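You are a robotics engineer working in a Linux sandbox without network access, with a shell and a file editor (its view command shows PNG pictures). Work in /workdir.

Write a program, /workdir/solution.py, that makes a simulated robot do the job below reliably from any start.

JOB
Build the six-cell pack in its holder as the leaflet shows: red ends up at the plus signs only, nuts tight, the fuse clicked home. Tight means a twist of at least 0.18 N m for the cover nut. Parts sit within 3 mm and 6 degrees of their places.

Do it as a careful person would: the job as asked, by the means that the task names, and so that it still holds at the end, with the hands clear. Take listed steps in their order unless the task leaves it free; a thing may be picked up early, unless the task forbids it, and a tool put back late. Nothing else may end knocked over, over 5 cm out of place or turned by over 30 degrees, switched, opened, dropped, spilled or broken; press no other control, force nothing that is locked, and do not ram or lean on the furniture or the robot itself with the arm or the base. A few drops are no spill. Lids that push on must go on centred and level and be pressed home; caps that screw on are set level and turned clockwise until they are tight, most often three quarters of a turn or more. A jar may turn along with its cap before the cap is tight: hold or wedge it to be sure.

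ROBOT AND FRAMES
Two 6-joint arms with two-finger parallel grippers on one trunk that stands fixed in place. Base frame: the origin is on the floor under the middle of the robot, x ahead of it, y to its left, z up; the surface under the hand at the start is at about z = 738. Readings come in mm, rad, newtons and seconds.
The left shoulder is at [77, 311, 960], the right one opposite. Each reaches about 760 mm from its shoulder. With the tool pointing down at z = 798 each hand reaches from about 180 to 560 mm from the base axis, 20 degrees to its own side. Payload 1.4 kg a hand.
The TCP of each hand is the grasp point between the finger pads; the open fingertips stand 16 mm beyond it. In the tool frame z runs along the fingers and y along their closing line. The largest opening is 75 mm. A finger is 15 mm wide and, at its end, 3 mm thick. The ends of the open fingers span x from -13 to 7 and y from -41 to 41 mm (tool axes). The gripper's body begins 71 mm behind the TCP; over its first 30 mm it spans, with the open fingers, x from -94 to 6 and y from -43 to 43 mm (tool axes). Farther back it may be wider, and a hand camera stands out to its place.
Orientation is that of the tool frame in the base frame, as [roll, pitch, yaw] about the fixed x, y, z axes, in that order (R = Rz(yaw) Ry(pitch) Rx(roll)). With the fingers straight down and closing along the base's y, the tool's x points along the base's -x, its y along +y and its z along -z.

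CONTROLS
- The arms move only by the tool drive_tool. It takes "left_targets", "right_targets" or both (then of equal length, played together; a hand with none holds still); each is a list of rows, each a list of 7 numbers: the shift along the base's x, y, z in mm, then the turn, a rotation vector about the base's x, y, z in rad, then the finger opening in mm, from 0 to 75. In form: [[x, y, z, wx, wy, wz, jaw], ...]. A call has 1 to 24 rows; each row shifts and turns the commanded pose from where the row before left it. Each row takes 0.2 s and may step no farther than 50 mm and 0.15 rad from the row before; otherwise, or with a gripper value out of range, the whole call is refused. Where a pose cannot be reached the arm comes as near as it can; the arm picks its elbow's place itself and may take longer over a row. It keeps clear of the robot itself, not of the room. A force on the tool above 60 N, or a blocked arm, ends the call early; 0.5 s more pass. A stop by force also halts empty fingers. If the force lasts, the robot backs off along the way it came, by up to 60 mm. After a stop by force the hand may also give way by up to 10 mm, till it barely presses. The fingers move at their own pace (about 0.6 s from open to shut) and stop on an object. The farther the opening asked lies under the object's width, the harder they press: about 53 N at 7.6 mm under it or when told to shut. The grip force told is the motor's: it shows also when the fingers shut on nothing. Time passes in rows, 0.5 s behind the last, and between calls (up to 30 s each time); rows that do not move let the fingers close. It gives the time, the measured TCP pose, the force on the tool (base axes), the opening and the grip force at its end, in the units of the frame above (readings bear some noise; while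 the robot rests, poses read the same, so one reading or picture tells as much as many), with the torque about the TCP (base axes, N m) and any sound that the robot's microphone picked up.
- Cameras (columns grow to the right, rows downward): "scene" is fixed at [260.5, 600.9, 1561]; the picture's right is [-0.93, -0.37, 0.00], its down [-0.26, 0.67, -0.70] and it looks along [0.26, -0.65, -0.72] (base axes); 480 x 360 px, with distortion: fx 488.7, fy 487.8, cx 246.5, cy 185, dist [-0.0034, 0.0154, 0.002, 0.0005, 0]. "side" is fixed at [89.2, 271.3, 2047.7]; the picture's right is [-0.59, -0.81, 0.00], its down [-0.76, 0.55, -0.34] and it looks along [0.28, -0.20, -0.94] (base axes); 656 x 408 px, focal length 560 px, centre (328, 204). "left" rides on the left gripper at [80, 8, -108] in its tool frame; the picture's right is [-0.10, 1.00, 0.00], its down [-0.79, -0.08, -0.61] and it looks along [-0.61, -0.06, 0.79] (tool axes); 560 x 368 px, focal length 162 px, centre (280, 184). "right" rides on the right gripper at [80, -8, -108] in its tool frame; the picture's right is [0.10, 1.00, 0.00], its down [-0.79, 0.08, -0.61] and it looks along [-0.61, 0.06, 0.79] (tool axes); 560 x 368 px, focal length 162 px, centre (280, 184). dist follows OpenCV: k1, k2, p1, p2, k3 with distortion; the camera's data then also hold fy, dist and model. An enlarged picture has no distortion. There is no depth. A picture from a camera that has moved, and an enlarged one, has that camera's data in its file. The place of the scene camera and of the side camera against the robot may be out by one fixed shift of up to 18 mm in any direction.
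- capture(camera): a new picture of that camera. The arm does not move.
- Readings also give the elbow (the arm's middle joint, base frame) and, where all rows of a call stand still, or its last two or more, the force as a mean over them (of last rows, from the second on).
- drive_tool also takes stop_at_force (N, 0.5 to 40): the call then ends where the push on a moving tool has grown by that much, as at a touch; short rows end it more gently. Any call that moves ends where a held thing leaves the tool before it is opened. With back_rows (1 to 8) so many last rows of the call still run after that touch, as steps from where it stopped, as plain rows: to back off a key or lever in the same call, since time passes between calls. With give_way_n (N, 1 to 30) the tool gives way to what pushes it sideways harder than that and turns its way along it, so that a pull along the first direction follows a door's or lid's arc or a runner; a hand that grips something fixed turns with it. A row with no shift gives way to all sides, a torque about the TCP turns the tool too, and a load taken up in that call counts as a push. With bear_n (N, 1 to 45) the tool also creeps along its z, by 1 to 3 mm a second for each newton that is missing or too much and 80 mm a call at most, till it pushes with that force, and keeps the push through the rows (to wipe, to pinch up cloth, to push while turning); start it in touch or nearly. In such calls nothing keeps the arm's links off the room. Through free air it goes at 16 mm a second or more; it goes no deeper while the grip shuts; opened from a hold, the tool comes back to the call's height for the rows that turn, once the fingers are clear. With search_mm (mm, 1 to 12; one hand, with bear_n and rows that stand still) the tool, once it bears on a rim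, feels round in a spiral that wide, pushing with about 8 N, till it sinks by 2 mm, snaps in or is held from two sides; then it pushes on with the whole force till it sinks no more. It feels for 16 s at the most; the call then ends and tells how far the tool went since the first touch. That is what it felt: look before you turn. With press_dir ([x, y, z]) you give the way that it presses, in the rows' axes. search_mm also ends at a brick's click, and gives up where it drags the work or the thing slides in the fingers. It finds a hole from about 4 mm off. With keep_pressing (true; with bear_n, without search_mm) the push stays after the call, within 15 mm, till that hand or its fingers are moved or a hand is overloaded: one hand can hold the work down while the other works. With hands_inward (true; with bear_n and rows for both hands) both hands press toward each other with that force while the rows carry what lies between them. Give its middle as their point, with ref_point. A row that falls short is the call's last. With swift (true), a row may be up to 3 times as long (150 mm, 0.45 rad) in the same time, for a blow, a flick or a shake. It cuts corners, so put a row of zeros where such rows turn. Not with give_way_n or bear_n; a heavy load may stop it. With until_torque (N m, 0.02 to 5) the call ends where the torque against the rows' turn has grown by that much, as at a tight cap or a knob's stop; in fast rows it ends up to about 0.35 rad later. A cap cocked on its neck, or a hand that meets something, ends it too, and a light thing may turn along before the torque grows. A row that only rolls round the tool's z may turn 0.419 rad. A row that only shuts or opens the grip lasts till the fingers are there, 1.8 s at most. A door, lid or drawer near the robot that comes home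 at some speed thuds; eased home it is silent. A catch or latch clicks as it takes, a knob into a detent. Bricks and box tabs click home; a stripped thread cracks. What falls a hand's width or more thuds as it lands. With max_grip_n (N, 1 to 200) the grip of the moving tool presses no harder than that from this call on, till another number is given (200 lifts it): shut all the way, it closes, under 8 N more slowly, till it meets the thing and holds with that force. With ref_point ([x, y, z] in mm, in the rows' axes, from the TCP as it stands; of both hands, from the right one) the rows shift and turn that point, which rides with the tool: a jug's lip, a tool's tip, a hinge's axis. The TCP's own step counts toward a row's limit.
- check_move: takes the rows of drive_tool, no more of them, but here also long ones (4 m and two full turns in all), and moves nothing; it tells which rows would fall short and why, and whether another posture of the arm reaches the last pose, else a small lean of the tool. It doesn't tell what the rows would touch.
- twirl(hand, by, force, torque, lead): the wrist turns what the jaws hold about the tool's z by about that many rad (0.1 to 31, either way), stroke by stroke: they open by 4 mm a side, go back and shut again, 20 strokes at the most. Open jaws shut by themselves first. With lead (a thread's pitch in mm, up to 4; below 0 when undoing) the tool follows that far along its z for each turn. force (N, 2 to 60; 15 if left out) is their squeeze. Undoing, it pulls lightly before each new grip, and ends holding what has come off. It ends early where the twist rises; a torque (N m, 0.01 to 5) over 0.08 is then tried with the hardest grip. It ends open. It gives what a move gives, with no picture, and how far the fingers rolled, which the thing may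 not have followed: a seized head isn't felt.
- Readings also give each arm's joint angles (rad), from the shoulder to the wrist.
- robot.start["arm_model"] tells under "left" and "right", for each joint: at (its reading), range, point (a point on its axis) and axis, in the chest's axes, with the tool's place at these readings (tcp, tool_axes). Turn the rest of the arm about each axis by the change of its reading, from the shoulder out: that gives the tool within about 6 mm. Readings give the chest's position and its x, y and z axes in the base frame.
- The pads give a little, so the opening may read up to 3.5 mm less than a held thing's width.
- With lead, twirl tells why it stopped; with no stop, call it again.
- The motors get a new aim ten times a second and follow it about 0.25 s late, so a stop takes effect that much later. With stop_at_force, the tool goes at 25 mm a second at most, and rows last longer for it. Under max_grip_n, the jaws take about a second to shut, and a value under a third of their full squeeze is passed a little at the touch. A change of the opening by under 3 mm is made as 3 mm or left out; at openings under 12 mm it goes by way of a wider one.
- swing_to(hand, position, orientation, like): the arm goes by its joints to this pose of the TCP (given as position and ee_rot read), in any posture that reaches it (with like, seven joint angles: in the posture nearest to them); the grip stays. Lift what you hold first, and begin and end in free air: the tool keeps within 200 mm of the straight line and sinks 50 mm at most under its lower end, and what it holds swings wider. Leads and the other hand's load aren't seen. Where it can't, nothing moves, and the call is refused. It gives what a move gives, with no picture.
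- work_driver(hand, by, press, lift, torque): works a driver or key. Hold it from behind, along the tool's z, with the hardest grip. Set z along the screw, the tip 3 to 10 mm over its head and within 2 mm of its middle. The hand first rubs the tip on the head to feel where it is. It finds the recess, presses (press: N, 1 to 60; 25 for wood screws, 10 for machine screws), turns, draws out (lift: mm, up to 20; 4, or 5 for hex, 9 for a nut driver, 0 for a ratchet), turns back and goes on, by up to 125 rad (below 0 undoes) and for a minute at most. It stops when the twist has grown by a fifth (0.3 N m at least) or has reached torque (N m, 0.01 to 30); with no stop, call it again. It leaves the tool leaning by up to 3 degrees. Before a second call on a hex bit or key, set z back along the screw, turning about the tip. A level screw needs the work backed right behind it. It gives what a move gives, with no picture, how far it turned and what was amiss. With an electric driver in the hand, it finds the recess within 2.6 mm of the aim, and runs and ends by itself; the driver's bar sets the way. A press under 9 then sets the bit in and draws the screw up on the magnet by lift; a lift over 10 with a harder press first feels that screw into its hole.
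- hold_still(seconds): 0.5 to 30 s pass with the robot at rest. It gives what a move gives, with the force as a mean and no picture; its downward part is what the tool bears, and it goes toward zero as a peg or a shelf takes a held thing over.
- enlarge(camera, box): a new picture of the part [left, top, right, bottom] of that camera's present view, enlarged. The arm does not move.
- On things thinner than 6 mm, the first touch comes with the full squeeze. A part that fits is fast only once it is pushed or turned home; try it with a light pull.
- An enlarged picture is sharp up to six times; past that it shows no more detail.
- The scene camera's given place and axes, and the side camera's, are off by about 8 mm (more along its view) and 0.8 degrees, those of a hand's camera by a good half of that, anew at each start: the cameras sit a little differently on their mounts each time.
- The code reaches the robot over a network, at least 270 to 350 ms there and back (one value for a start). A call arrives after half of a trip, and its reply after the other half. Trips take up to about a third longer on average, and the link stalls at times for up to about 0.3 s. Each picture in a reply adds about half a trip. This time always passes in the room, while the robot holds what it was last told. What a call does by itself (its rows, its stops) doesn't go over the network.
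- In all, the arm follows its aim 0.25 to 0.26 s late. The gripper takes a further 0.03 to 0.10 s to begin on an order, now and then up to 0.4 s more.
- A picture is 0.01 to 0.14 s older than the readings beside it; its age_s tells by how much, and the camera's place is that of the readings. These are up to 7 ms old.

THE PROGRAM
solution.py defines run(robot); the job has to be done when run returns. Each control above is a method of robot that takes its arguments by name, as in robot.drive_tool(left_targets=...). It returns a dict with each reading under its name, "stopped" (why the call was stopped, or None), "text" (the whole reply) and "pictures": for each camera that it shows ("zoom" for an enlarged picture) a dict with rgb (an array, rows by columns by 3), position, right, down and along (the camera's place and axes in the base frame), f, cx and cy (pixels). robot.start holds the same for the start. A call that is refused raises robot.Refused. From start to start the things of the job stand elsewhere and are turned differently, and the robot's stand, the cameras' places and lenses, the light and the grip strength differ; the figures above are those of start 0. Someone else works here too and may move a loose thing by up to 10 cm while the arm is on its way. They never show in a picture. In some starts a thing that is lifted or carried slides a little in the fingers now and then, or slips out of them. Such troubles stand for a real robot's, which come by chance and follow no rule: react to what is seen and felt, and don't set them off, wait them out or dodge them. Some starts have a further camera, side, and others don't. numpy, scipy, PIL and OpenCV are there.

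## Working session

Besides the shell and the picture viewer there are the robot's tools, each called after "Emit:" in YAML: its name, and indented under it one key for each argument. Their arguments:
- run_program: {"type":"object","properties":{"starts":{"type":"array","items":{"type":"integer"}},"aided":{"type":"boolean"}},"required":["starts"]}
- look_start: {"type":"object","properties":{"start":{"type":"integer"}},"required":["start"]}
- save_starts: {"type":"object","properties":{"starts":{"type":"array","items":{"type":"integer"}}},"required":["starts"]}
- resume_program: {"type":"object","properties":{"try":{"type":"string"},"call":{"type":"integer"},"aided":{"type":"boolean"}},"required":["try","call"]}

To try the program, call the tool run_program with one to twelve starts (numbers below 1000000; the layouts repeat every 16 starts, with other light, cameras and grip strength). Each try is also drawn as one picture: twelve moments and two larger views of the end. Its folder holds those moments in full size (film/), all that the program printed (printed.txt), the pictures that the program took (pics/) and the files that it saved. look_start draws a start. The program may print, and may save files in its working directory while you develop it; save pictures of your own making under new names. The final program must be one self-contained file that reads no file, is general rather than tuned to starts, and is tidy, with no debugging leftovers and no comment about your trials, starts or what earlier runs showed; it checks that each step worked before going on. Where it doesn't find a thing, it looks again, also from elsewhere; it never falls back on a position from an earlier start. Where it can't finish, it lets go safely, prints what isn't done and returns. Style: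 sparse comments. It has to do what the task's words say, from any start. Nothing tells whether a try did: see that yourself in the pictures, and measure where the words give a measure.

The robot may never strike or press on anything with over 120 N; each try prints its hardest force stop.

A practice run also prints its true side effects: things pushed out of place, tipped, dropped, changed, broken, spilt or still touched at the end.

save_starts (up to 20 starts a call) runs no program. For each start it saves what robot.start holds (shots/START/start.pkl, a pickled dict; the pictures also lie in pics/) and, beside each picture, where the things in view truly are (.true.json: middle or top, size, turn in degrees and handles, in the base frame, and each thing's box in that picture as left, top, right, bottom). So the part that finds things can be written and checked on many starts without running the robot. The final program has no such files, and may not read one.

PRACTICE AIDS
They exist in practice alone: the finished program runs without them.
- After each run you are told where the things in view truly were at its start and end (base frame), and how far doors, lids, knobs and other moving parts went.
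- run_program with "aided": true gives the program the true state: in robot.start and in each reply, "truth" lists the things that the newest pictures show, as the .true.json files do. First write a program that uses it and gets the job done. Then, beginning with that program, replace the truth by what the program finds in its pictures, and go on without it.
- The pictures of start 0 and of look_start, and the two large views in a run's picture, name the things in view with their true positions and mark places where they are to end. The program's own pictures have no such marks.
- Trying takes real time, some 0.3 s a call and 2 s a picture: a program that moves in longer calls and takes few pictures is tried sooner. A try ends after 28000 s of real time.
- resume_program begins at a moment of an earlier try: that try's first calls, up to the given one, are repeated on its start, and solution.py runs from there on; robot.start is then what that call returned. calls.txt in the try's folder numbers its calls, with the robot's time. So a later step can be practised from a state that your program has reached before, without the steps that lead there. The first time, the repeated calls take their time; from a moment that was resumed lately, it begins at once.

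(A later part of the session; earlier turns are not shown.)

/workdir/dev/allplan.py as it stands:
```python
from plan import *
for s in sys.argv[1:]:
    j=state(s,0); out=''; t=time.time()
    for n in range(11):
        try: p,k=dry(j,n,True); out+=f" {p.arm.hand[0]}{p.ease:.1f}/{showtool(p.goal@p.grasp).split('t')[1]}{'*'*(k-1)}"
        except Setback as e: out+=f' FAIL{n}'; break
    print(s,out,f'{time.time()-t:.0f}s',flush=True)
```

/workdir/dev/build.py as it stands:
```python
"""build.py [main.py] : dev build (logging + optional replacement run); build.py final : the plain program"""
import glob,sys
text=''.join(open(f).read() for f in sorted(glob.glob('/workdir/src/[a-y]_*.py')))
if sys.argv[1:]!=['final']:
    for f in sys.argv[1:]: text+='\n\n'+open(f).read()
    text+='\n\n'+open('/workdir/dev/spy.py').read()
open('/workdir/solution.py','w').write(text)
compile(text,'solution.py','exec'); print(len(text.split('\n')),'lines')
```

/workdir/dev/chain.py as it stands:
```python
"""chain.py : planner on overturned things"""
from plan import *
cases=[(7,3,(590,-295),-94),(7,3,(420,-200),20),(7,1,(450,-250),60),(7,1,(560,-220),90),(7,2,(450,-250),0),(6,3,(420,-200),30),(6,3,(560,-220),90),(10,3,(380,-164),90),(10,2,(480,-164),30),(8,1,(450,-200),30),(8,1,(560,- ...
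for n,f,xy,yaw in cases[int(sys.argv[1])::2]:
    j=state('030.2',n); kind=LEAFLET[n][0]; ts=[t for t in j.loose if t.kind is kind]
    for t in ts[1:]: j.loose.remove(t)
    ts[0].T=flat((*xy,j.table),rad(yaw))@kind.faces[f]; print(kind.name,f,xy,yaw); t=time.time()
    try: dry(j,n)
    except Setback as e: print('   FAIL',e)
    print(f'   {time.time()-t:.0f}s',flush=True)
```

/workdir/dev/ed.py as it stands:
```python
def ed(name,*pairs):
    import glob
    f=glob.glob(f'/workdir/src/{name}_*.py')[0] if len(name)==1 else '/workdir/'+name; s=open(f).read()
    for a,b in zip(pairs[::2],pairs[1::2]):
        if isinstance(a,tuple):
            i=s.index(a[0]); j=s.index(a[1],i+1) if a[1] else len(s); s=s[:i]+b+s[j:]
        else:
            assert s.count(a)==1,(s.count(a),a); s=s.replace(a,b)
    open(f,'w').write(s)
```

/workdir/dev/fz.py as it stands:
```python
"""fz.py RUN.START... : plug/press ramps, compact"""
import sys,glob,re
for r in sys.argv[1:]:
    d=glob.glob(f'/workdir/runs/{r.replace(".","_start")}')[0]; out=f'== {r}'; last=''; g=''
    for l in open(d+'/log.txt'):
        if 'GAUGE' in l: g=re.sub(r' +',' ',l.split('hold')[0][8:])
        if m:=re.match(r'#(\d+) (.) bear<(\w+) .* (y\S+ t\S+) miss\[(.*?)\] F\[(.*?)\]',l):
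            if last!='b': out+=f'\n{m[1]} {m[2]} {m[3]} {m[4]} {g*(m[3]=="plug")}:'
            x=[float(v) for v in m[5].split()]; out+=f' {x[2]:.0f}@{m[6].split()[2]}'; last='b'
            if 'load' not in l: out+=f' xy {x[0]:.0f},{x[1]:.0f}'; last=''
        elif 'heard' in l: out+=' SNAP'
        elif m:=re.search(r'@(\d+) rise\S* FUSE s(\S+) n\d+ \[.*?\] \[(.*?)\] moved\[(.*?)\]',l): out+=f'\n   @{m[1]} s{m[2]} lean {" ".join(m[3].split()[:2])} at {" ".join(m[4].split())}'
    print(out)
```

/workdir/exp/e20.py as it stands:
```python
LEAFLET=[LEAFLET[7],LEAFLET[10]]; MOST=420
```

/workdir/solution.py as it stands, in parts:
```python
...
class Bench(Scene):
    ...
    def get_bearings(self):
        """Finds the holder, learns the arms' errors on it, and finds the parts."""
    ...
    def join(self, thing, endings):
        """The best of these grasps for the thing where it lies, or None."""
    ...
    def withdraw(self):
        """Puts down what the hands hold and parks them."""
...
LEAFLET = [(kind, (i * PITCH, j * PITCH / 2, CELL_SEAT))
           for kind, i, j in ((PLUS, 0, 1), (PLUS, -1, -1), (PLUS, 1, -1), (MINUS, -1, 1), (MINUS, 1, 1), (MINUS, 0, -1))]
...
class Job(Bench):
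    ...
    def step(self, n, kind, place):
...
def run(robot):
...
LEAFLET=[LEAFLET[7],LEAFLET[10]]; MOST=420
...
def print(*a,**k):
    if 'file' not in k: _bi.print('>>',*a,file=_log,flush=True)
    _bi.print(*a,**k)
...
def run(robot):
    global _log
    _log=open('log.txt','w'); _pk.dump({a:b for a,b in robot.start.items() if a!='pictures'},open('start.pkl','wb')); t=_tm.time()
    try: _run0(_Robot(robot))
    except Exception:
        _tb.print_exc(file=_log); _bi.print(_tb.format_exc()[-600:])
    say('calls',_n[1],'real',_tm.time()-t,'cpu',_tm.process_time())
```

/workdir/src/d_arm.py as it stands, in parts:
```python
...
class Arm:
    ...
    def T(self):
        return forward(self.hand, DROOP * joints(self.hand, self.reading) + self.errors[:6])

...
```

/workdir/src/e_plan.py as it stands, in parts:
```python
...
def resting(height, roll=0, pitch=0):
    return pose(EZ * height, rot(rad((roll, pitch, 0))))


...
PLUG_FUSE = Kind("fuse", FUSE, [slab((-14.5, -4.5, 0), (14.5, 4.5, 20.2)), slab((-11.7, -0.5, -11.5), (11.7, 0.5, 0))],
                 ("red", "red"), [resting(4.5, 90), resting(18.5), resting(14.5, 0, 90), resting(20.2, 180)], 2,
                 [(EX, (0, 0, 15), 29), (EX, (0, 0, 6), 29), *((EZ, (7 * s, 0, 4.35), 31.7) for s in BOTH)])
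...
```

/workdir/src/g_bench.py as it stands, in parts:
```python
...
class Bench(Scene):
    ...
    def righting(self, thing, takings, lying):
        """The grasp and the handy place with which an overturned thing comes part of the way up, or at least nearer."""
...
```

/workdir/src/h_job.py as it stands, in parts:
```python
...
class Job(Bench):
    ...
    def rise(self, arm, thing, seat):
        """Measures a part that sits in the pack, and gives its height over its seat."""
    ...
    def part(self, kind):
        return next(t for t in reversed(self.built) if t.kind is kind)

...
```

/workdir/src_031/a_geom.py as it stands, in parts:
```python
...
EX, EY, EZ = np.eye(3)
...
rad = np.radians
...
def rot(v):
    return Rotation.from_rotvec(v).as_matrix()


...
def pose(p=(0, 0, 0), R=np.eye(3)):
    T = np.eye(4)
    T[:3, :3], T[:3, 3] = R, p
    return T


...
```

```bash
cd /workdir/dev && python - <<'E'
from ed import ed
ed('e','''    return pose(EZ * height, rot(rad((roll, pitch, 0))))''','''    return pose(EZ * height, rot(EY * rad(pitch)) @ rot(EX * rad(roll)))''',
'''                 ("red", "red"), [resting(4.5, 90), resting(18.5), resting(14.5, 0, 90), resting(20.2, 180)], 2,
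''','''                 ("red", "red"), [resting(4.5, 90), resting(18.5), resting(14, 120), resting(11.2, 90, 30),
                                  resting(14.5, 0, 90), resting(20.2, 180)], 2,
''')
ed('g','''        for face in [*(face for face in thing.kind.faces if face[2, 2] > lying[2, 2]), lying]:''',
'''        for face in [*itertools.takewhile(lambda face: face is not lying, thing.kind.faces), lying]:''')
E
sed -i 's/^for n,f,xy,yaw in cases\[int(sys.argv\[1\])::2\]/for n,f,xy,yaw in [cases[int(i)] for i in sys.argv[1:]]/' chain.py
(python chain.py 7 8 >/tmp/o1 2>&1; python allplan.py 0 1 2 3 4 5 6 >>/tmp/o1 2>&1 &  python allplan.py 7 8 9 10 11 12 13 14 >/tmp/o2 2>&1; wait; cat /tmp/o1 /tmp/o2)
```

```text
fuse 3 (380, -164) 90
   10 fuse right 1.58 w31.7 sw0 x6 [ 384 -156  756] y90 t-20 -> [293 116 752] y-0 t10
   10 fuse left 1.58 w29 sw0 x0 [290 103 756] y-90 t-25 -> [489  25 861] y-6 t65
   4s
fuse 2 (480, -164) 30
   10 fuse right 1.58 w29 sw0 x0 [ 485 -173  756] y-60 t10 -> [290 247 751] y90 t40
   10 fuse left 1.58 w29 sw0 x0 [290 257 756] y90 t-25 -> [489  25 861] y-6 t65
   4s
0  r2.2/30 r1.9/40 l1.9/50 r1.3/50 l1.3/50 l1.3/45 r1.7/30* r1.5/35 r1.8/30 r1.8/35 r1.5/75 12s
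1  l2.1/35 r1.9/50 l1.9/50 l1.3/45 l1.3/50 l1.3/45 l1.6/40* l1.6/40* l1.8/40 r1.4/45 r1.6/70 13s
2  l2.2/30 r2.0/40 l1.9/65* l1.3/25 l1.3/50 l1.3/45 r1.7/35 r1.2/60 r1.8/30 r1.8/40 l1.6/70 14s
3  l2.2/30 l1.9/30 l2.0/40 l1.3/45 l1.3/50 l1.3/45 l1.7/40 r1.4/50 l1.8/30 l1.8/40 l1.6/65* 13s
4  l2.2/25 l2.0/-5 l1.9/65* l1.3/45 l1.3/50 l1.3/45 l1.8/25* l1.2/40 r1.8/40 l1.6/40 l1.3/80 18s
5  l2.2/30 r1.9/50 l1.9/40 l1.3/45 l1.3/50 l1.3/45 l1.7/40* r1.9/40 l1.8/40 r1.8/40 l1.6/65* 16s
6  l2.2/25 r1.9/55 l2.0/35 l1.3/25 l1.3/50 l1.3/45 l1.1/-10 r1.3/55 r1.7/40 l1.4/45 l1.6/65* 13s
7  r2.1/40 l1.7/60 l1.9/50 r1.3/50 l1.4/50 l1.3/45 r1.8/15 r2.1/15 r1.9/10 r1.8/30 r1.6/75 11s
8  r2.1/45 l1.8/50 l1.9/50 l1.3/45 l1.3/50 l1.3/45 l0.8/70** r1.2/60 r1.8/35 r1.3/45 r1.6/65* 17s
9  r2.2/25 r2.0/35 l1.9/55 r1.3/50 r1.3/55 l1.3/55 r1.8/25 r2.1/35* r1.8/25 r1.8/40 r1.5/75 13s
10  l2.2/25 r1.9/50 l2.0/40 l1.3/45 l1.3/50 l1.3/45 l1.7/35* l2.0/40* r1.8/40 r1.4/45 l1.6/65* 22s
11  r2.2/25 l1.8/50 l1.6/55 r1.3/50 l1.4/50 l1.3/45 r1.7/20 r0.9/30 r1.9/20 r1.9/25 r1.6/65* 18s
12  r2.2/30 r1.9/40 l1.9/50 l1.3/45 l1.3/50 l1.3/45 l1.3/40 r2.0/35 r1.8/30 r1.8/30 r1.5/75 8s
13  l2.2/25 l1.9/20 l2.0/35 l1.3/45 l1.3/50 l1.3/45 l1.8/25* l1.0/45 l1.8/35 r1.6/40 l1.6/65* 24s
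14  l2.1/35 r1.9/50 l1.9/50 l1.3/45 l1.3/50 l1.3/45 l1.5/40* l1.0/55 l1.8/35 r1.4/45 r1.6/65* 14s
```

```bash
cd /workdir/dev && ls -d ../runs/026* ../runs/027* | sed 's/.*runs.//;s/_start/./' | tr '\n' ' ' > /tmp/l; set -- $(cat /tmp/l); (python det.py ${@:1:8} >/tmp/o1 2>&1 & python det.py ${@:9} >/tmp/o2 2>&1; wait; cat /tmp/o1 /tmp/o2 | cut -c1-230)
```

```text
026.0 8s 3 lack {} c c71 rue72 rd l66 rd l69 rd l79 cabd73 rue79 rue81 cr91 f c87 f87 n90 n81 | rej [('cell b', 0.46)]
026.1 9s 3 lack {} c c76 rd l65 rd l69 rd l79 cabd66 rue82 rue69 rue71 cr79 f c85 f85 n86 n82 | rej [('cell b', 0.5), ('red-up', 0.49), ('cover', 0.42)]
026.10 10s 3 lack {} c c78 rd l73 rd l78 rd l81 cabd77 rue87 rue76 rue80 cr88 f c88 f77 n94 n88 | rej [('cell b', 0.51), ('red-up', 0.41)]
     fuse [436.   75.2   5.1] [ 79.4  15.1 142.4]
026.12 10s 3 lack {} c c70 rd l66 rd l68 rd l78 cabd79 rue80 rue65 rue78 cr96 f c73 f89 n80 n84 | rej [('cell b', 0.46)]
026.2 11s 3 lack {'red-up cell': 1, 'red-down cell': 1} c c75 rd l62 rd l62 rd l66 cabd68 rue79 rue63 cr95 f c81 f78 n92 n91 | rej [('red-up', 0.59), ('red-up', 0.44), ('red-do', 0.58), ('red-do', 0.45)]
026.3 9s 3 lack {} c c75 rd l67 rd l72 rd l78 cabd77 rue84 rue88 rue78 cr90 f c73 f89 n88 n91 | rej [('cell b', 0.49), ('red-up', 0.6), ('cover', 0.43)]
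     fuse [523.6 204.9   4.6] [ 83.8  14.1 -31.1]
026.4 14s 3 lack {'contact board': 1} c c70 rd l57 rd l66 rd l71 rue76 rue69 rue64 cr79 f c84 f80 n82 n71 | rej [('cell b', 0.48), ('contac', 0.57)]
     red-up cell [375.  290.7   8.8] [ 90.   -0.  -88.6]
026.5 12s 3 lack {} c c78 rd l68 rd l70 rd l76 cabd87 rue92 rue83 rue88 cr87 f c73 f98 n91 n94 | rej [('red-up', 0.51), ('cover', 0.43)]
026.6 9s 3 lack {} c c78 rd l64 rd l66 rd l71 cabd78 rue82 rue81 rue80 cr91 f c83 f93 n89 n87 | rej []
026.7 10s 3 lack {} c c79 rd l73 rd l67 rd l83 cabd86 rue91 rue86 rue88 cr95 f c96 f95 n89 n89 | rej [('cell b', 0.53), ('red-up', 0.56)]
026.8 9s 3 lack {} c c74 rd l71 rd l73 rd l80 cabd73 rue79 rue73 rue83 cr96 f c85 f90 n85 n89 | rej []
026.9 9s 3 lack {} c c67 rue76 rd l72 rd l70 rd l83 cabd77 rue86 rue86 cr82 f c96 f93 n84 n83 | rej [('red-up', 0.42)]
Traceback (most recent call last):
  File "/workdir/dev/det.py", line 14, in <module>
    v=get(r,n)
  File "/workdir/dev/see.py", line 5, in get
    d=load(f'{run_dir(r)}/v/{n:04d}.pkl'); d['rgb']=cv2.imread(f'{run_dir(r)}/v/{n:04d}.png')[:,:,::-1].copy()
  File "/workdir/dev/lib.py", line 7, in load
    def load(f): return pickle.load(open(f,'rb'))
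                                    ~~~~^^^^^^^^
FileNotFoundError: [Errno 2] No such file or directory: '/workdir/runs/027_start0/v/0011.pkl'
```

```bash
cd /workdir/dev && python - <<'E'
from ed import ed
ed('g','((0.62, True), (0.52, False), (0.5, True))','((0.54, False), (0.62, True), (0.5, True))')
ed('h',('def run(robot)',''),'''def run(robot):
    job, done = Job(robot), 0
    try:
        try:
            job.get_bearings()
        except Setback:
            job.get_bearings()
        for kind, place in LEAFLET:
            job.step(done + 2, kind, place)
            done += 1
    except (Setback, robot.Refused) as trouble:
        print(f"Stopping: {trouble}.")
    for _ in range(2):
        with contextlib.suppress(Setback, robot.Refused):
            job.withdraw()
    print("Not done: " + ", ".join(kind.name for kind, _ in LEAFLET[done:]) if LEAFLET[done:] else "The pack is built.")
''')
E
cd .. && echo "MOST=1150" > exp/e21.py && python dev/build.py exp/e21.py && python -m pyflakes solution.py | head
```

```text
1815 lines
python3.13: No module named pyflakes
```

```bash
cd /workdir && python dev/build.py exp/e20.py
```

```text
1815 lines
```

Emit:
run_program:
  starts: [4,10,13,1]
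  aided: true

```text
start 4: the program ran to its end; ended at 338 s after 213 calls; force stops 0; side effects: none; picture: runs/032_start4/film.png
truly, at the start (base frame, mm): round cell middle [354.0, 223.0, 772.0], turned -7.0 degrees; round cell middle [468.0, 292.0, 778.0], turned -175.0 degrees; round cell middle [325.0, 304.0, 747.0], turned 90.0 degrees; round cell middle [540.0, 299.0, 778.0], turned -175.0 degrees; round cell middle [517.0, 359.0, 772.0], turned 93.0 degrees; round cell middle [576.0, 302.0, 778.0], turned -175.0 degrees; contact board middle [346.0, -27.0, 741.0], turned 73.0 degrees; pack cover middle [630.0, 134.0, 770.0], turned 37.0 degrees; cover nut middle [480.0, -53.0, 743.0], turned -138.0 degrees; cover nut middle [520.0, -144.0, 743.0], turned 17.0 degrees; plug-in fuse middle [330.0, 88.0, 741.0], turned 51.0 degrees; fuse block middle [415.0, 196.0, 746.0], turned -85.0 degrees; cell block middle [486.0, 294.0, 750.0], turned 5.0 degrees; cell case middle [507.0, 75.0, 794.0], turned -85.0 degrees
truly, at the end (base frame, mm): round cell middle [354.0, 223.0, 772.0], turned -7.0 degrees; round cell middle [468.0, 292.0, 778.0], turned -175.0 degrees; round cell middle [325.0, 304.0, 747.0], turned 90.0 degrees; round cell middle [540.0, 299.0, 778.0], turned -175.0 degrees; round cell middle [517.0, 359.0, 772.0], turned 93.0 degrees; round cell middle [576.0, 302.0, 778.0], turned -175.0 degrees; contact board middle [346.0, -27.0, 741.0], turned 73.0 degrees; pack cover middle [506.0, 79.0, 809.0], turned 96.0 degrees; cover nut middle [480.0, -53.0, 743.0], turned -138.0 degrees; cover nut middle [520.0, -144.0, 743.0], turned 17.0 degrees; plug-in fuse middle [506.0, 79.0, 848.0], turned 97.0 degrees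; cell block middle [486.0, 294.0, 750.0], turned 5.0 degrees; fuse block middle [415.0, 196.0, 746.0], turned -85.0 degrees; cell case middle [507.0, 75.0, 794.0], turned -84.0 degrees
The pack is built.

start 10: the program ran to its end; ended at 341 s after 206 calls; force stops 0; side effects: none; picture: runs/032_start10/film.png
truly, at the start (base frame, mm): round cell middle [385.0, 91.0, 780.0], turned 112.0 degrees; round cell middle [505.0, 286.0, 786.0], turned 178.0 degrees; round cell middle [319.0, 215.0, 780.0], turned 152.0 degrees; round cell middle [577.0, 284.0, 786.0], turned 178.0 degrees; round cell middle [609.0, 188.0, 780.0], turned -144.0 degrees; round cell middle [613.0, 283.0, 786.0], turned 178.0 degrees; contact board middle [669.0, -171.0, 749.0], turned -114.0 degrees; pack cover middle [656.0, 15.0, 779.0], turned 102.0 degrees; cover nut middle [478.0, -148.0, 751.0], turned 77.0 degrees; cover nut middle [547.0, -250.0, 751.0], turned -80.0 degrees; plug-in fuse middle [445.0, 76.0, 754.0], turned 144.0 degrees; cell block middle [523.0, 286.0, 758.0], turned -2.0 degrees; fuse block middle [440.0, 198.0, 754.0], turned -92.0 degrees
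truly, at the end (base frame, mm): round cell middle [385.0, 91.0, 780.0], turned 112.0 degrees; round cell middle [505.0, 286.0, 786.0], turned 178.0 degrees; round cell middle [319.0, 215.0, 780.0], turned 152.0 degrees; round cell middle [577.0, 284.0, 786.0], turned 178.0 degrees; round cell middle [609.0, 188.0, 780.0], turned -144.0 degrees; round cell middle [613.0, 283.0, 786.0], turned 178.0 degrees; contact board middle [669.0, -171.0, 749.0], turned -114.0 degrees; pack cover middle [517.0, 71.0, 818.0], turned -92.0 degrees; cover nut middle [478.0, -148.0, 751.0], turned 77.0 degrees; cover nut middle [547.0, -250.0, 751.0], turned -80.0 degrees; plug-in fuse middle [517.0, 71.0, 856.0], turned 87.0 degrees; fuse block middle [440.0, 198.0, 754.0], turned -92.0 degrees; cell block middle [523.0, 286.0, 758.0], turned -2.0 degrees
The pack is built.

start 13: the program ran to its end; ended at 379 s after 238 calls; force stops 0; side effects: none; picture: runs/032_start13/film.png
truly, at the start (base frame, mm): round cell middle [388.0, 366.0, 771.0], turned 166.0 degrees; round cell middle [457.0, 349.0, 771.0], turned 166.0 degrees; round cell middle [331.0, 167.0, 765.0], turned -85.0 degrees; round cell middle [527.0, 331.0, 771.0], turned 166.0 degrees; round cell middle [539.0, 232.0, 765.0], turned 9.0 degrees; round cell middle [562.0, 323.0, 771.0], turned 166.0 degrees; contact board middle [469.0, -233.0, 734.0], turned 30.0 degrees; pack cover middle [631.0, 66.0, 764.0], turned 117.0 degrees; cover nut middle [479.0, -97.0, 736.0], turned 63.0 degrees; cover nut middle [610.0, -145.0, 736.0], turned -160.0 degrees; plug-in fuse middle [451.0, 86.0, 741.0], turned 50.0 degrees; cell block middle [475.0, 344.0, 743.0], turned -14.0 degrees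; cell case middle [515.0, 78.0, 787.0], turned -85.0 degrees; fuse block middle [424.0, 200.0, 739.0], turned -85.0 degrees
truly, at the end (base frame, mm): round cell middle [388.0, 366.0, 771.0], turned 166.0 degrees; round cell middle [457.0, 349.0, 771.0], turned 166.0 degrees; round cell middle [331.0, 167.0, 765.0], turned -85.0 degrees; round cell middle [527.0, 331.0, 771.0], turned 166.0 degrees; round cell middle [539.0, 232.0, 765.0], turned 9.0 degrees; round cell middle [562.0, 323.0, 771.0], turned 166.0 degrees; contact board middle [469.0, -233.0, 734.0], turned 30.0 degrees; pack cover middle [516.0, 82.0, 803.0], turned 95.0 degrees; cover nut middle [479.0, -97.0, 736.0], turned 63.0 degrees; cover nut middle [610.0, -145.0, 736.0], turned -160.0 degrees; plug-in fuse middle [516.0, 82.0, 841.0], turned 94.0 degrees; cell block middle [475.0, 344.0, 743.0], turned -14.0 degrees; fuse block middle [424.0, 200.0, 739.0], turned -85.0 degrees
fuse: the fingers missed the fuse
The pack is built.

start 1: the program ran to its end; ended at 232 s after 149 calls; force stops 0; side effects: none; picture: runs/032_start1/film.png
truly, at the start (base frame, mm): round cell middle [343.0, 159.0, 780.0], turned -117.0 degrees; round cell middle [495.0, 290.0, 786.0], turned -171.0 degrees; round cell middle [385.0, 183.0, 780.0], turned -81.0 degrees; round cell middle [566.0, 301.0, 786.0], turned -171.0 degrees; round cell middle [683.0, 177.0, 780.0], turned 89.0 degrees; round cell middle [602.0, 307.0, 786.0], turned -171.0 degrees; contact board middle [457.0, -188.0, 749.0], turned 116.0 degrees; pack cover middle [660.0, 14.0, 778.0], turned 104.0 degrees; cover nut middle [482.0, -67.0, 751.0], turned -143.0 degrees; cover nut middle [550.0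, -72.0, 751.0], turned 95.0 degrees; plug-in fuse middle [354.0, 63.0, 749.0], turned 25.0 degrees; cell block middle [513.0, 293.0, 758.0], turned 9.0 degrees; cell case middle [561.0, 51.0, 802.0], turned -85.0 degrees; fuse block middle [470.0, 172.0, 754.0], turned -85.0 degrees
truly, at the end (base frame, mm): round cell middle [343.0, 159.0, 780.0], turned -117.0 degrees; round cell middle [495.0, 290.0, 786.0], turned -171.0 degrees; round cell middle [385.0, 183.0, 780.0], turned -81.0 degrees; round cell middle [566.0, 301.0, 786.0], turned -171.0 degrees; round cell middle [683.0, 177.0, 780.0], turned 89.0 degrees; round cell middle [602.0, 307.0, 786.0], turned -171.0 degrees; contact board middle [457.0, -188.0, 749.0], turned 116.0 degrees; pack cover middle [561.0, 55.0, 817.0], turned 95.0 degrees; cover nut middle [482.0, -67.0, 751.0], turned -143.0 degrees; cover nut middle [550.0, -72.0, 751.0], turned 95.0 degrees; plug-in fuse middle [561.0, 55.0, 856.0], turned 95.0 degrees; cell block middle [513.0, 293.0, 758.0], turned 9.0 degrees; fuse block middle [470.0, 172.0, 754.0], turned -85.0 degrees
The pack is built.
```

```bash
cd /workdir; python dev/fz.py 032.4 032.10 032.13 032.1; grep -E "PICK fuse|pick.* grip 0" runs/032_start1[03]/log.txt | cut -c1-170
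```

```text
== 032.4
157 l plug y11 t84  [ 0.2 -0.3 106.6] [0.4 0.1 0.2] : 10@5 8@7 6@10 4@14 1@16 -3@20 7@2 xy -2,2
171 l plug y11 t84  [ 0.7 -0.4 103.1] [-1.1 -0.1 1. ] : 4@4 3@5 2@6 -0@9 -2@13 -4@16 5@-1 xy -0,-1
   @182 s0.69 lean 1. 0.3 at 0. -2. 6.6
   @186 s0.69 lean -0.2 0.4 at 0.3 -0.6 4.5
197 l plug y8 t15  [ 0.7 -0.4 103.1] [-1.1 -0.1 1. ] : 3@1 3@5 2@9 1@11 0@13 -1@16 -2@19 -3@20 -6@23 SNAP -10@24 -1@0 xy -1,0
   @212 s0.88 lean -0.6 0.4 at 0. -0.5 -0.6
== 032.10
170 l plug y-2 t48  [ 0.6 1. 106.6] [-1. 0. -0.3] : 10@4 8@8 5@11 3@14 1@16 0@19 6@3 xy 1,0
   @181 s0.71 lean 1.9 0.3 at -0.1 -0.2 5.8
   @185 s0.78 lean -1. -0.5 at 0.5 -0.1 5.9
192 l plug y-2 t20  [ 0.6 1. 106.6] [-1. 0. -0.3] : 6@5 5@9 4@11 4@12 3@14 2@18 2@22 SNAP -4@23 1@-1 xy 1,0
   @205 s0.70 lean -1.2 -0.1 at 0.2 0.5 1.5
== 032.13
   @115 s0.20 lean -0.6 0.1 at 0. -0. 5.1
199 l plug y8 t78  [ -0.5 0.4 106.6] [ 0.1 -0.4 0.2] : 9@2 8@8 6@10 3@12 2@18 -2@21 5@0 xy -1,1
   @210 s0.69 lean -0.5 -0.4 at 0.2 -1.1 4.8
   @214 s0.70 lean -2. -0.2 at 0.6 -0.8 4.9
224 l plug y5 t20  [ -0.5 0.4 106.6] [ 0.1 -0.4 0.2] : 4@5 3@8 2@8 2@12 2@16 0@15 -1@19 SNAP -6@23 0@2 xy 0,-1
   @237 s0.72 lean -1.5 -1. at 0.7 0.2 1.
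== 032.1
135 r plug y5 t76  [ 0.4 0.3 106.4] [-0.7 0.1 -0.1] : 7@3 3@6 2@8 -1@11 -4@14 SNAP -9@17 1@2 xy 0,1
   @146 s0.71 lean 2.4 -0.1 at -0. -0.1 0.9
runs/032_start10/log.txt:#49 r pick<fetch grip 0 F[-1  0  0] M[ 0.05 -0.08 -0.02] w33.3/53
runs/032_start10/log.txt:#71 l pick<fetch grip 0 F[0 0 2] M[ 0.07 -0.02  0.04] w32.2/53
runs/032_start10/log.txt:PICK fuse left ease 0.59 w31.7 sw12 x5 from [441.5  82.4 765.8] y-35 t25 to [ 290.7 -110.2  767.3] y-60 t10
runs/032_start10/log.txt:#118 l pick<fetch grip 0 F[ 0 -1  4] M[0.04 0.03 0.02] w31.9/53
runs/032_start10/log.txt:PICK fuse left ease 1.32 w29 sw0 x0 from [ 305.5 -111.   765.4] y30 t-30 to [509.2  72.6 871.3] y-2 t60
runs/032_start10/log.txt:#140 l pick<fetch grip 0 F[ 0 -1  1] M[-0.1  -0.01  0.03] w28.1/52
runs/032_start13/log.txt:#56 l pick<fetch grip 0 F[-2  0  0] M[ 0.01 -0.08  0.02] w9.9/59
runs/032_start13/log.txt:PICK fuse right ease 0.57 w29 sw12 x2 from [450.3  83.4 754.2] y-40 t22 to [ 345.5 -298.   752.7] y-0 t5
runs/032_start13/log.txt:#108 r pick<fetch grip 0 F[-3 -2  6] M[-0.11  0.06 -0.04] w0.0/45
runs/032_start13/log.txt:PICK fuse left ease 1.02 w31.7 sw0 x-7 from [433.1  82.3 750.6] y-127 t-15 to [294.4  52.2 752.2] y-90 t-15
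runs/032_start13/log.txt:#144 l pick<fetch grip 0 F[-2  0  3] M[-0.05 -0.07 -0.03] w31.3/59
runs/032_start13/log.txt:PICK fuse left ease 1.55 w29 sw0 x0 from [305.8  60.  752. ] y-0 t-15 to [500.8  78.7 855.5] y5 t75
runs/032_start13/log.txt:#166 l pick<fetch grip 0 F[0 0 3] M[ 0.08 -0.1   0.01] w28.1/59
```

```bash
cd /workdir/dev && python - <<'E'
from ed import ed
ed('h','arm.T[2, 3] < start - travel + 6.5','arm.T[2, 3] < start - travel + 8',
'''            heard = part.kind is not PLUG_FUSE or last or any(a.snapped for a in self.arms)
            if self.rise(arm, part, seat) < 1.5 and heard:
                return
''','''            gap, snapped = self.rise(arm, part, seat), any(a.snapped for a in self.arms)
            if gap < 1.5 + snapped and (snapped or last or part.kind is not PLUG_FUSE):
                return
''')
E
cd .. && python dev/build.py exp/e21.py
```

```text
1815 lines
```

Emit:
run_program:
  starts: [16,17,19,20,21,22,23,24,25,26,28,31]
  aided: true

```text
start 16: the program ran to its end; ended at 1537 s after 905 calls; force stops 0; side effects: none; picture: runs/033_start16/film.png
truly, at the start (base frame, mm): round cell middle [355.0, 91.0, 773.0], turned 73.0 degrees; round cell middle [462.0, 180.0, 779.0], turned 180.0 degrees; round cell middle [426.0, 180.0, 779.0], turned 180.0 degrees; round cell middle [534.0, 179.0, 779.0], turned 180.0 degrees; round cell middle [637.0, 9.0, 773.0], turned -22.0 degrees; round cell middle [570.0, 179.0, 779.0], turned 180.0 degrees; contact board middle [298.0, -80.0, 742.0], turned 0.0 degrees; pack cover middle [569.0, -236.0, 772.0], turned 86.0 degrees; cover nut middle [429.0, -84.0, 744.0], turned 43.0 degrees; cover nut middle [461.0, -161.0, 744.0], turned 156.0 degrees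; plug-in fuse middle [398.0, -25.0, 743.0], turned -121.0 degrees; cell block middle [480.0, 179.0, 751.0], turned 0.0 degrees; cell case middle [530.0, -80.0, 795.0], turned -97.0 degrees; fuse block middle [466.0, 58.0, 747.0], turned -97.0 degrees
truly, at the end (base frame, mm): round cell middle [542.0, -77.0, 786.0], turned 35.0 degrees; round cell middle [546.0, -52.0, 786.0], turned 173.0 degrees; round cell middle [521.0, -49.0, 786.0], turned -128.0 degrees; round cell middle [539.0, -101.0, 786.0], turned 159.0 degrees; round cell middle [515.0, -97.0, 786.0], turned -42.0 degrees; round cell middle [518.0, -73.0, 786.0], turned 142.0 degrees; contact board middle [530.0, -76.0, 825.0], turned -96.0 degrees; pack cover middle [530.0, -76.0, 811.0], turned 84.0 degrees; cover nut middle [525.0, -121.0, 838.0], turned 71.0 degrees; cover nut middle [536.0, -30.0, 838.0], turned 85.0 degrees; plug-in fuse middle [530.0, -76.0, 849.0], turned 83.0 degrees; cell block middle [477.0, 178.0, 751.0], turned 1.0 degrees; fuse block middle [466.0, 58.0, 747.0], turned -97.0 degrees
red-down cell: the red-down cell is not in its place
The pack is built.

start 17: the program ran to its end; ended at 1554 s after 893 calls; force stops 0; side effects: none; picture: runs/033_start17/film.png
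truly, at the start (base frame, mm): round cell middle [343.0, 159.0, 780.0], turned -117.0 degrees; round cell middle [495.0, 290.0, 786.0], turned -171.0 degrees; round cell middle [385.0, 184.0, 780.0], turned -81.0 degrees; round cell middle [566.0, 301.0, 786.0], turned -171.0 degrees; round cell middle [683.0, 177.0, 780.0], turned 89.0 degrees; round cell middle [602.0, 307.0, 786.0], turned -171.0 degrees; contact board middle [457.0, -187.0, 749.0], turned 116.0 degrees; pack cover middle [660.0, 14.0, 778.0], turned 104.0 degrees; cover nut middle [482.0, -67.0, 751.0], turned -143.0 degrees; cover nut middle [550.0, -72.0, 751.0], turned 95.0 degrees; plug-in fuse middle [354.0, 64.0, 749.0], turned 25.0 degrees; cell case middle [561.0, 51.0, 802.0], turned -85.0 degrees; fuse block middle [470.0, 173.0, 754.0], turned -85.0 degrees; cell block middle [513.0, 293.0, 758.0], turned 9.0 degrees
truly, at the end (base frame, mm): round cell middle [573.0, 57.0, 793.0], turned -110.0 degrees; round cell middle [571.0, 82.0, 793.0], turned 153.0 degrees; round cell middle [546.0, 79.0, 793.0], turned -93.0 degrees; round cell middle [575.0, 33.0, 793.0], turned 156.0 degrees; round cell middle [551.0, 31.0, 793.0], turned 17.0 degrees; round cell middle [549.0, 55.0, 793.0], turned 155.0 degrees; contact board middle [560.0, 56.0, 832.0], turned -84.0 degrees; pack cover middle [561.0, 56.0, 817.0], turned 96.0 degrees; cover nut middle [565.0, 10.0, 845.0], turned 123.0 degrees; cover nut middle [556.0, 101.0, 845.0], turned 60.0 degrees; plug-in fuse middle [560.0, 57.0, 856.0], turned 97.0 degrees; cell block middle [512.0, 293.0, 758.0], turned 9.0 degrees; fuse block middle [470.0, 173.0, 754.0], turned -85.0 degrees
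red-down cell: the red-down cell is not in its place
contact board: the fingers missed the contact board
contact board: stopped in row 6 (right hand): the held thing left the tool; the commanded pose is now the measured one
contact board: the part has slipped out of the fingers
The pack is built.

start 19: the program ran to its end; ended at 1332 s after 709 calls; force stops 0; side effects: none; picture: runs/033_start19/film.png
truly, at the start (base frame, mm): round cell middle [414.0, 415.0, 765.0], turned -156.0 degrees; round cell middle [523.0, 264.0, 771.0], turned -180.0 degrees; round cell middle [367.0, 138.0, 765.0], turned 40.0 degrees; round cell middle [595.0, 264.0, 771.0], turned -180.0 degrees; round cell middle [632.0, 341.0, 765.0], turned -129.0 degrees; round cell middle [631.0, 264.0, 771.0], turned -180.0 degrees; contact board middle [315.0, -6.0, 734.0], turned -129.0 degrees; pack cover middle [457.0, -262.0, 763.0], turned 76.0 degrees; cover nut middle [446.0, -33.0, 736.0], turned 126.0 degrees; cover nut middle [481.0, -87.0, 736.0], turned 141.0 degrees; plug-in fuse middle [512.0, 192.0, 739.0], turned -29.0 degrees; fuse block middle [482.0, 190.0, 739.0], turned -96.0 degrees; cell block middle [541.0, 264.0, 743.0], turned 0.0 degrees; cell case middle [529.0, 59.0, 787.0], turned -92.0 degrees
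truly, at the end (base frame, mm): round cell middle [517.0, 89.0, 778.0], turned -127.0 degrees; round cell middle [517.0, 65.0, 778.0], turned 134.0 degrees; round cell middle [541.0, 64.0, 778.0], turned 40.0 degrees; round cell middle [540.0, 40.0, 778.0], turned 133.0 degrees; round cell middle [516.0, 40.0, 778.0], turned 139.0 degrees; round cell middle [542.0, 89.0, 778.0], turned 134.0 degrees; contact board middle [529.0, 63.0, 817.0], turned -91.0 degrees; pack cover middle [530.0, 65.0, 802.0], turned 89.0 degrees; cover nut middle [528.0, 18.0, 830.0], turned 37.0 degrees; cover nut middle [530.0, 110.0, 830.0], turned 62.0 degrees; plug-in fuse middle [530.0, 65.0, 841.0], turned 89.0 degrees; fuse block middle [480.0, 192.0, 739.0], turned -97.0 degrees; cell block middle [536.0, 264.0, 743.0], turned 0.0 degrees
red-down cell: the red-down cell is not in its place
The pack is built.

start 20: the program ran to its end; ended at 1348 s after 740 calls; force stops 0; side effects: none; picture: runs/033_start20/film.png
truly, at the start (base frame, mm): round cell middle [354.0, 223.0, 772.0], turned -7.0 degrees; round cell middle [468.0, 292.0, 778.0], turned -175.0 degrees; round cell middle [359.0, 307.0, 772.0], turned 66.0 degrees; round cell middle [540.0, 299.0, 778.0], turned -175.0 degrees; round cell middle [517.0, 359.0, 772.0], turned 93.0 degrees; round cell middle [576.0, 302.0, 778.0], turned -175.0 degrees; contact board middle [346.0, -27.0, 741.0], turned 73.0 degrees; pack cover middle [630.0, 134.0, 770.0], turned 37.0 degrees; cover nut middle [480.0, -53.0, 743.0], turned -138.0 degrees; cover nut middle [520.0, -144.0, 743.0], turned 17.0 degrees; plug-in fuse middle [330.0, 88.0, 741.0], turned 51.0 degrees; fuse block middle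 [415.0, 196.0, 746.0], turned -85.0 degrees; cell case middle [507.0, 75.0, 794.0], turned -85.0 degrees; cell block middle [486.0, 294.0, 750.0], turned 5.0 degrees
truly, at the end (base frame, mm): round cell middle [520.0, 81.0, 785.0], turned -7.0 degrees; round cell middle [495.0, 79.0, 785.0], turned -130.0 degrees; round cell middle [493.0, 103.0, 785.0], turned -17.0 degrees; round cell middle [521.0, 57.0, 785.0], turned 140.0 degrees; round cell middle [497.0, 55.0, 785.0], turned -4.0 degrees; round cell middle [517.0, 106.0, 785.0], turned 140.0 degrees; contact board middle [507.0, 80.0, 824.0], turned -84.0 degrees; pack cover middle [507.0, 80.0, 809.0], turned 96.0 degrees; cover nut middle [503.0, 125.0, 836.0], turned 94.0 degrees; cover nut middle [511.0, 34.0, 836.0], turned 53.0 degrees; plug-in fuse middle [507.0, 80.0, 848.0], turned 96.0 degrees; cell block middle [485.0, 294.0, 750.0], turned 5.0 degrees; fuse block middle [415.0, 196.0, 746.0], turned -85.0 degrees; cell case middle [507.0, 75.0, 794.0], turned -85.0 degrees
contact board: the contact board is not as it was seen
The pack is built.

start 21: the program ran to its end; ended at 1779 s after 1151 calls; force stops 0; side effects: cp fuse is still touched; picture: runs/033_start21/film.png
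truly, at the start (base frame, mm): 
truly, at the end (base frame, mm): 
cover: the cover is not as it was seen
fuse: the fuse does not go in
tion.py", line 682, in look
    return self.zoom(np.r_[corner, corner + size])
           ~~~~~~~~~^^^^^^^^^^^^^^^^^^^^^^^^^^^^^^
  File "solution.py", line 685, in zoom
    return self.view(self.robot.enlarge(camera=self.hand, box=np.rint(frame).astype(int).tolist())["pictures"]["zoom"])
                     ~~~~~~~~~~~~~~~~~~^^^^^^^^^^^^^^^^^^^^^^^^^^^^^^^^^^^^^^^^^^^^^^^^^^^^^^^^^^^
  File "solution.py", line 1739, in call
    if _n[1]>globals().get('MOST',1400): raise RuntimeError('dev abort')
                                         ^^^^^^^^^^^^^^^^^^^^^^^^^^^^^^^
RuntimeError: dev abort

start 22: the program ran to its end; ended at 1462 s after 814 calls; force stops 0; side effects: none; picture: runs/033_start22/film.png
truly, at the start (base frame, mm): 
truly, at the end (base frame, mm): 
red-down cell: stopped in row 5 (left hand): the held thing left the tool; the commanded pose is now the measured one
red-down cell: the red-down cell is not in its place
The pack is built.

start 23: the program ran to its end; ended at 1359 s after 778 calls; force stops 0; side effects: none; picture: runs/033_start23/film.png
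truly, at the start (base frame, mm): round cell middle [509.0, 186.0, 769.0], turned -63.0 degrees; round cell middle [489.0, 94.0, 775.0], turned 180.0 degrees; round cell middle [427.0, 164.0, 769.0], turned -46.0 degrees; round cell middle [561.0, 93.0, 775.0], turned 180.0 degrees; round cell middle [610.0, 171.0, 769.0], turned 109.0 degrees; round cell middle [597.0, 93.0, 775.0], turned 180.0 degrees; contact board middle [334.0, -79.0, 738.0], turned -65.0 degrees; pack cover middle [388.0, -240.0, 767.0], turned 118.0 degrees; cover nut middle [513.0, -254.0, 740.0], turned 25.0 degrees; cover nut middle [503.0, -392.0, 740.0], turned -83.0 degrees; plug-in fuse middle [297.0, 16.0, 738.0], turned 74.0 degrees; cell block middle [507.0, 93.0, 747.0], turned 0.0 degrees; cell case middle [505.0, -126.0, 791.0], turned -90.0 degrees; fuse block middle [426.0, 4.0, 743.0], turned -90.0 degrees
truly, at the end (base frame, mm): round cell middle [493.0, -96.0, 782.0], turned -34.0 degrees; round cell middle [518.0, -97.0, 782.0], turned 166.0 degrees; round cell middle [518.0, -122.0, 782.0], turned -79.0 degrees; round cell middle [518.0, -146.0, 782.0], turned 167.0 degrees; round cell middle [493.0, -146.0, 782.0], turned 96.0 degrees; round cell middle [493.0, -121.0, 782.0], turned 166.0 degrees; contact board middle [506.0, -122.0, 821.0], turned -90.0 degrees; pack cover middle [505.0, -122.0, 806.0], turned -90.0 degrees; cover nut middle [506.0, -76.0, 833.0], turned -46.0 degrees; cover nut middle [505.0, -168.0, 833.0], turned -74.0 degrees; plug-in fuse middle [505.0, -122.0, 845.0], turned 90.0 degrees; video antenna middle [460.0, 698.0, 777.0], turned -90.0 degrees; cell case middle [505.0, -126.0, 791.0], turned -90.0 degrees; cell block middle [505.0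, 94.0, 747.0], turned 0.0 degrees
contact board: the contact board is not as it was seen
The pack is built.

start 24: the program ran to its end; ended at 1574 s after 894 calls; force stops 0; side effects: none; picture: runs/033_start24/film.png
truly, at the start (base frame, mm): round cell middle [438.0, 266.0, 777.0], turned -130.0 degrees; round cell middle [561.0, 208.0, 783.0], turned -179.0 degrees; round cell middle [543.0, 297.0, 777.0], turned 48.0 degrees; round cell middle [633.0, 209.0, 783.0], turned -179.0 degrees; round cell middle [443.0, 108.0, 777.0], turned 21.0 degrees; round cell middle [669.0, 210.0, 783.0], turned -179.0 degrees; contact board middle [421.0, -33.0, 746.0], turned 87.0 degrees; pack cover middle [469.0, -314.0, 776.0], turned -115.0 degrees; cover nut middle [628.0, -126.0, 748.0], turned 27.0 degrees; cover nut middle [526.0, -184.0, 748.0], turned 72.0 degrees; plug-in fuse middle [485.0, -30.0, 747.0], turned 28.0 degrees; fuse block middle [507.0, 105.0, 751.0], turned -89.0 degrees; cell block middle [579.0, 208.0, 755.0], turned 1.0 degrees; cell case middle [589.0, -23.0, 799.0], turned -89.0 degrees
truly, at the end (base frame, mm): round cell middle [576.0, 5.0, 790.0], turned -113.0 degrees; round cell middle [601.0, 7.0, 790.0], turned 150.0 degrees; round cell middle [577.0, -43.0, 790.0], turned 20.0 degrees; round cell middle [602.0, -42.0, 790.0], turned 168.0 degrees; round cell middle [602.0, -18.0, 790.0], turned -6.0 degrees; round cell middle [577.0, -19.0, 790.0], turned 151.0 degrees; contact board middle [590.0, -19.0, 829.0], turned -89.0 degrees; pack cover middle [590.0, -18.0, 815.0], turned -89.0 degrees; cover nut middle [589.0, 27.0, 842.0], turned -42.0 degrees; cover nut middle [590.0, -65.0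, 842.0], turned 50.0 degrees; plug-in fuse middle [590.0, -18.0, 853.0], turned 90.0 degrees; cell block middle [575.0, 209.0, 755.0], turned 1.0 degrees; fuse block middle [507.0, 105.0, 751.0], turned -89.0 degrees
contact board: the contact board is not in the fingers as it was taken
The pack is built.

start 25: the program ran to its end; ended at 1576 s after 843 calls; force stops 0; side effects: none; picture: runs/033_start25/film.png
truly, at the start (base frame, mm): round cell middle [470.0, 75.0, 773.0], turned 178.0 degrees; round cell middle [541.0, 72.0, 773.0], turned 178.0 degrees; round cell middle [409.0, 112.0, 767.0], turned 104.0 degrees; round cell middle [613.0, 70.0, 773.0], turned 178.0 degrees; round cell middle [550.0, 138.0, 767.0], turned -98.0 degrees; round cell middle [649.0, 68.0, 773.0], turned 178.0 degrees; contact board middle [358.0, -176.0, 736.0], turned 173.0 degrees; pack cover middle [663.0, -62.0, 765.0], turned 131.0 degrees; cover nut middle [584.0, -272.0, 738.0], turned -161.0 degrees; cover nut middle [547.0, -358.0, 738.0], turned 167.0 degrees; plug-in fuse middle [344.0, -59.0, 736.0], turned -110.0 degrees; cell case middle [548.0, -140.0, 789.0], turned -95.0 degrees; fuse block middle [480.0, -4.0, 741.0], turned -95.0 degrees; cell block middle [559.0, 72.0, 745.0], turned -2.0 degrees; video antenna middle [568.0, 685.0, 775.0], turned -95.0 degrees
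truly, at the end (base frame, mm): round cell middle [560.0, -136.0, 780.0], turned 165.0 degrees; round cell middle [563.0, -112.0, 780.0], turned 174.0 degrees; round cell middle [535.0, -158.0, 780.0], turned -174.0 degrees; round cell middle [558.0, -160.0, 780.0], turned -176.0 degrees; round cell middle [539.0, -110.0, 780.0], turned -87.0 degrees; round cell middle [536.0, -134.0, 780.0], turned 141.0 degrees; contact board middle [549.0, -135.0, 819.0], turned -95.0 degrees; pack cover middle [549.0, -136.0, 804.0], turned -95.0 degrees; cover nut middle [553.0, -90.0, 832.0], turned 172.0 degrees; cover nut middle [544.0, -181.0, 831.0], turned 176.0 degrees; plug-in fuse middle [549.0, -135.0, 843.0], turned 84.0 degrees; cell case middle [548.0, -140.0, 789.0], turned -95.0 degrees
red-up cell: the red-up cell is not in the fingers as it was taken
red-up cell: stopped in row 1 (right hand): the held thing left the tool; the commanded pose is now the measured one
red-down cell: the red-down cell is not in its place
red-down cell: the red-down cell is not in its place
The pack is built.

start 26: the program ran to its end; ended at 1566 s after 834 calls; force stops 0; side effects: none; picture: runs/033_start26/film.png
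truly, at the start (base frame, mm): round cell middle [385.0, 91.0, 780.0], turned 112.0 degrees; round cell middle [505.0, 286.0, 786.0], turned 178.0 degrees; round cell middle [319.0, 215.0, 780.0], turned 152.0 degrees; round cell middle [577.0, 284.0, 786.0], turned 178.0 degrees; round cell middle [609.0, 188.0, 780.0], turned -144.0 degrees; round cell middle [613.0, 283.0, 786.0], turned 178.0 degrees; contact board middle [669.0, -171.0, 749.0], turned -114.0 degrees; pack cover middle [656.0, 15.0, 779.0], turned 102.0 degrees; cover nut middle [478.0, -149.0, 751.0], turned 77.0 degrees; cover nut middle [547.0, -251.0, 751.0], turned -80.0 degrees; plug-in fuse middle [445.0, 76.0, 754.0], turned 143.0 degrees; cell block middle [523.0, 286.0, 758.0], turned -2.0 degrees; fuse block middle [440.0, 198.0, 754.0], turned -92.0 degrees
truly, at the end (base frame, mm): round cell middle [529.0, 70.0, 793.0], turned 114.0 degrees; round cell middle [530.0, 95.0, 793.0], turned 133.0 degrees; round cell middle [505.0, 96.0, 793.0], turned 135.0 degrees; round cell middle [528.0, 46.0, 793.0], turned 136.0 degrees; round cell middle [503.0, 48.0, 793.0], turned 144.0 degrees; round cell middle [504.0, 72.0, 793.0], turned 134.0 degrees; contact board middle [517.0, 72.0, 832.0], turned -91.0 degrees; pack cover middle [517.0, 72.0, 818.0], turned 89.0 degrees; cover nut middle [518.0, 117.0, 845.0], turned 70.0 degrees; cover nut middle [516.0, 25.0, 845.0], turned -36.0 degrees; plug-in fuse middle [517.0, 72.0, 856.0], turned 89.0 degrees; fuse block middle [440.0, 198.0, 754.0], turned -92.0 degrees; cell block middle [522.0, 286.0, 758.0], turned -2.0 degrees
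truly, parts that move: flasher power switch turns from -7 (shut) to 7 (open) degrees: -7 at the start, -7 to -7 on the way, -7 at the end
nut: the nut is not as it was seen
The pack is built.

start 28: the program ran to its end; ended at 1582 s after 852 calls; force stops 0; side effects: none; picture: runs/033_start28/film.png
truly, at the start (base frame, mm): round cell middle [313.0, 141.0, 776.0], turned -135.0 degrees; round cell middle [571.0, 203.0, 782.0], turned 174.0 degrees; round cell middle [435.0, 187.0, 776.0], turned -57.0 degrees; round cell middle [642.0, 196.0, 782.0], turned 174.0 degrees; round cell middle [601.0, 138.0, 776.0], turned 174.0 degrees; round cell middle [678.0, 192.0, 782.0], turned 174.0 degrees; contact board middle [395.0, -80.0, 745.0], turned -30.0 degrees; pack cover middle [517.0, -301.0, 774.0], turned 123.0 degrees; cover nut middle [529.0, -187.0, 747.0], turned 166.0 degrees; cover nut middle [323.0, -316.0, 747.0], turned 117.0 degrees; plug-in fuse middle [324.0, 42.0, 745.0], turned -135.0 degrees
truly, at the end (base frame, mm): 
fuse: the right arm fell short
fuse: the fuse is not as it was seen
The pack is built.

start 31: the program ran to its end; ended at 1447 s after 869 calls; force stops 0; side effects: none; picture: runs/033_start31/film.png
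truly, at the start (base frame, mm): round cell middle [321.0, 119.0, 770.0], turned 12.0 degrees; round cell middle [514.0, 182.0, 776.0], turned -178.0 degrees; round cell middle [323.0, 211.0, 770.0], turned 146.0 degrees; round cell middle [586.0, 185.0, 776.0], turned -178.0 degrees; round cell middle [597.0, 92.0, 770.0], turned -57.0 degrees; round cell middle [622.0, 186.0, 776.0], turned -178.0 degrees; contact board middle [363.0, -25.0, 739.0], turned 36.0 degrees; pack cover middle [489.0, -319.0, 768.0], turned 85.0 degrees; cover nut middle [512.0, -129.0, 741.0], turned -54.0 degrees; cover nut middle [613.0, -232.0, 741.0], turned -35.0 degrees; plug-in fuse middle [369.0, 115.0, 739.0], turned -97.0 degrees; video antenna middle [499.0, 793.0, 778.0], turned -90.0 degrees
truly, at the end (base frame, mm): round cell middle [556.0, -26.0, 783.0], turned -12.0 degrees; round cell middle [556.0, -2.0, 783.0], turned 180.0 degrees; round cell middle [532.0, -2.0, 783.0], turned 117.0 degrees; round cell middle [532.0, -26.0, 783.0], turned 153.0 degrees; round cell middle [532.0, -50.0, 783.0], turned -87.0 degrees; round cell middle [556.0, -50.0, 783.0], turned 146.0 degrees; contact board middle [545.0, -27.0, 821.0], turned -90.0 degrees; pack cover middle [544.0, -25.0, 807.0], turned 90.0 degrees; cover nut middle [545.0, 20.0, 834.0], turned -90.0 degrees; cover nut middle [544.0, -72.0, 834.0], turned 8.0 degrees; plug-in fuse middle [544.0, -26.0, 846.0], turned 88.0 degrees; cell block middle [528.0, 182.0, 748.0], turned 3.0 degrees; fuse block middle [465.0, 99.0, 744.0], turned -90.0 degrees
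red-down cell: the red-down cell is not in its place
red-down cell: the red-down cell is not as it was seen
The pack is built.
```

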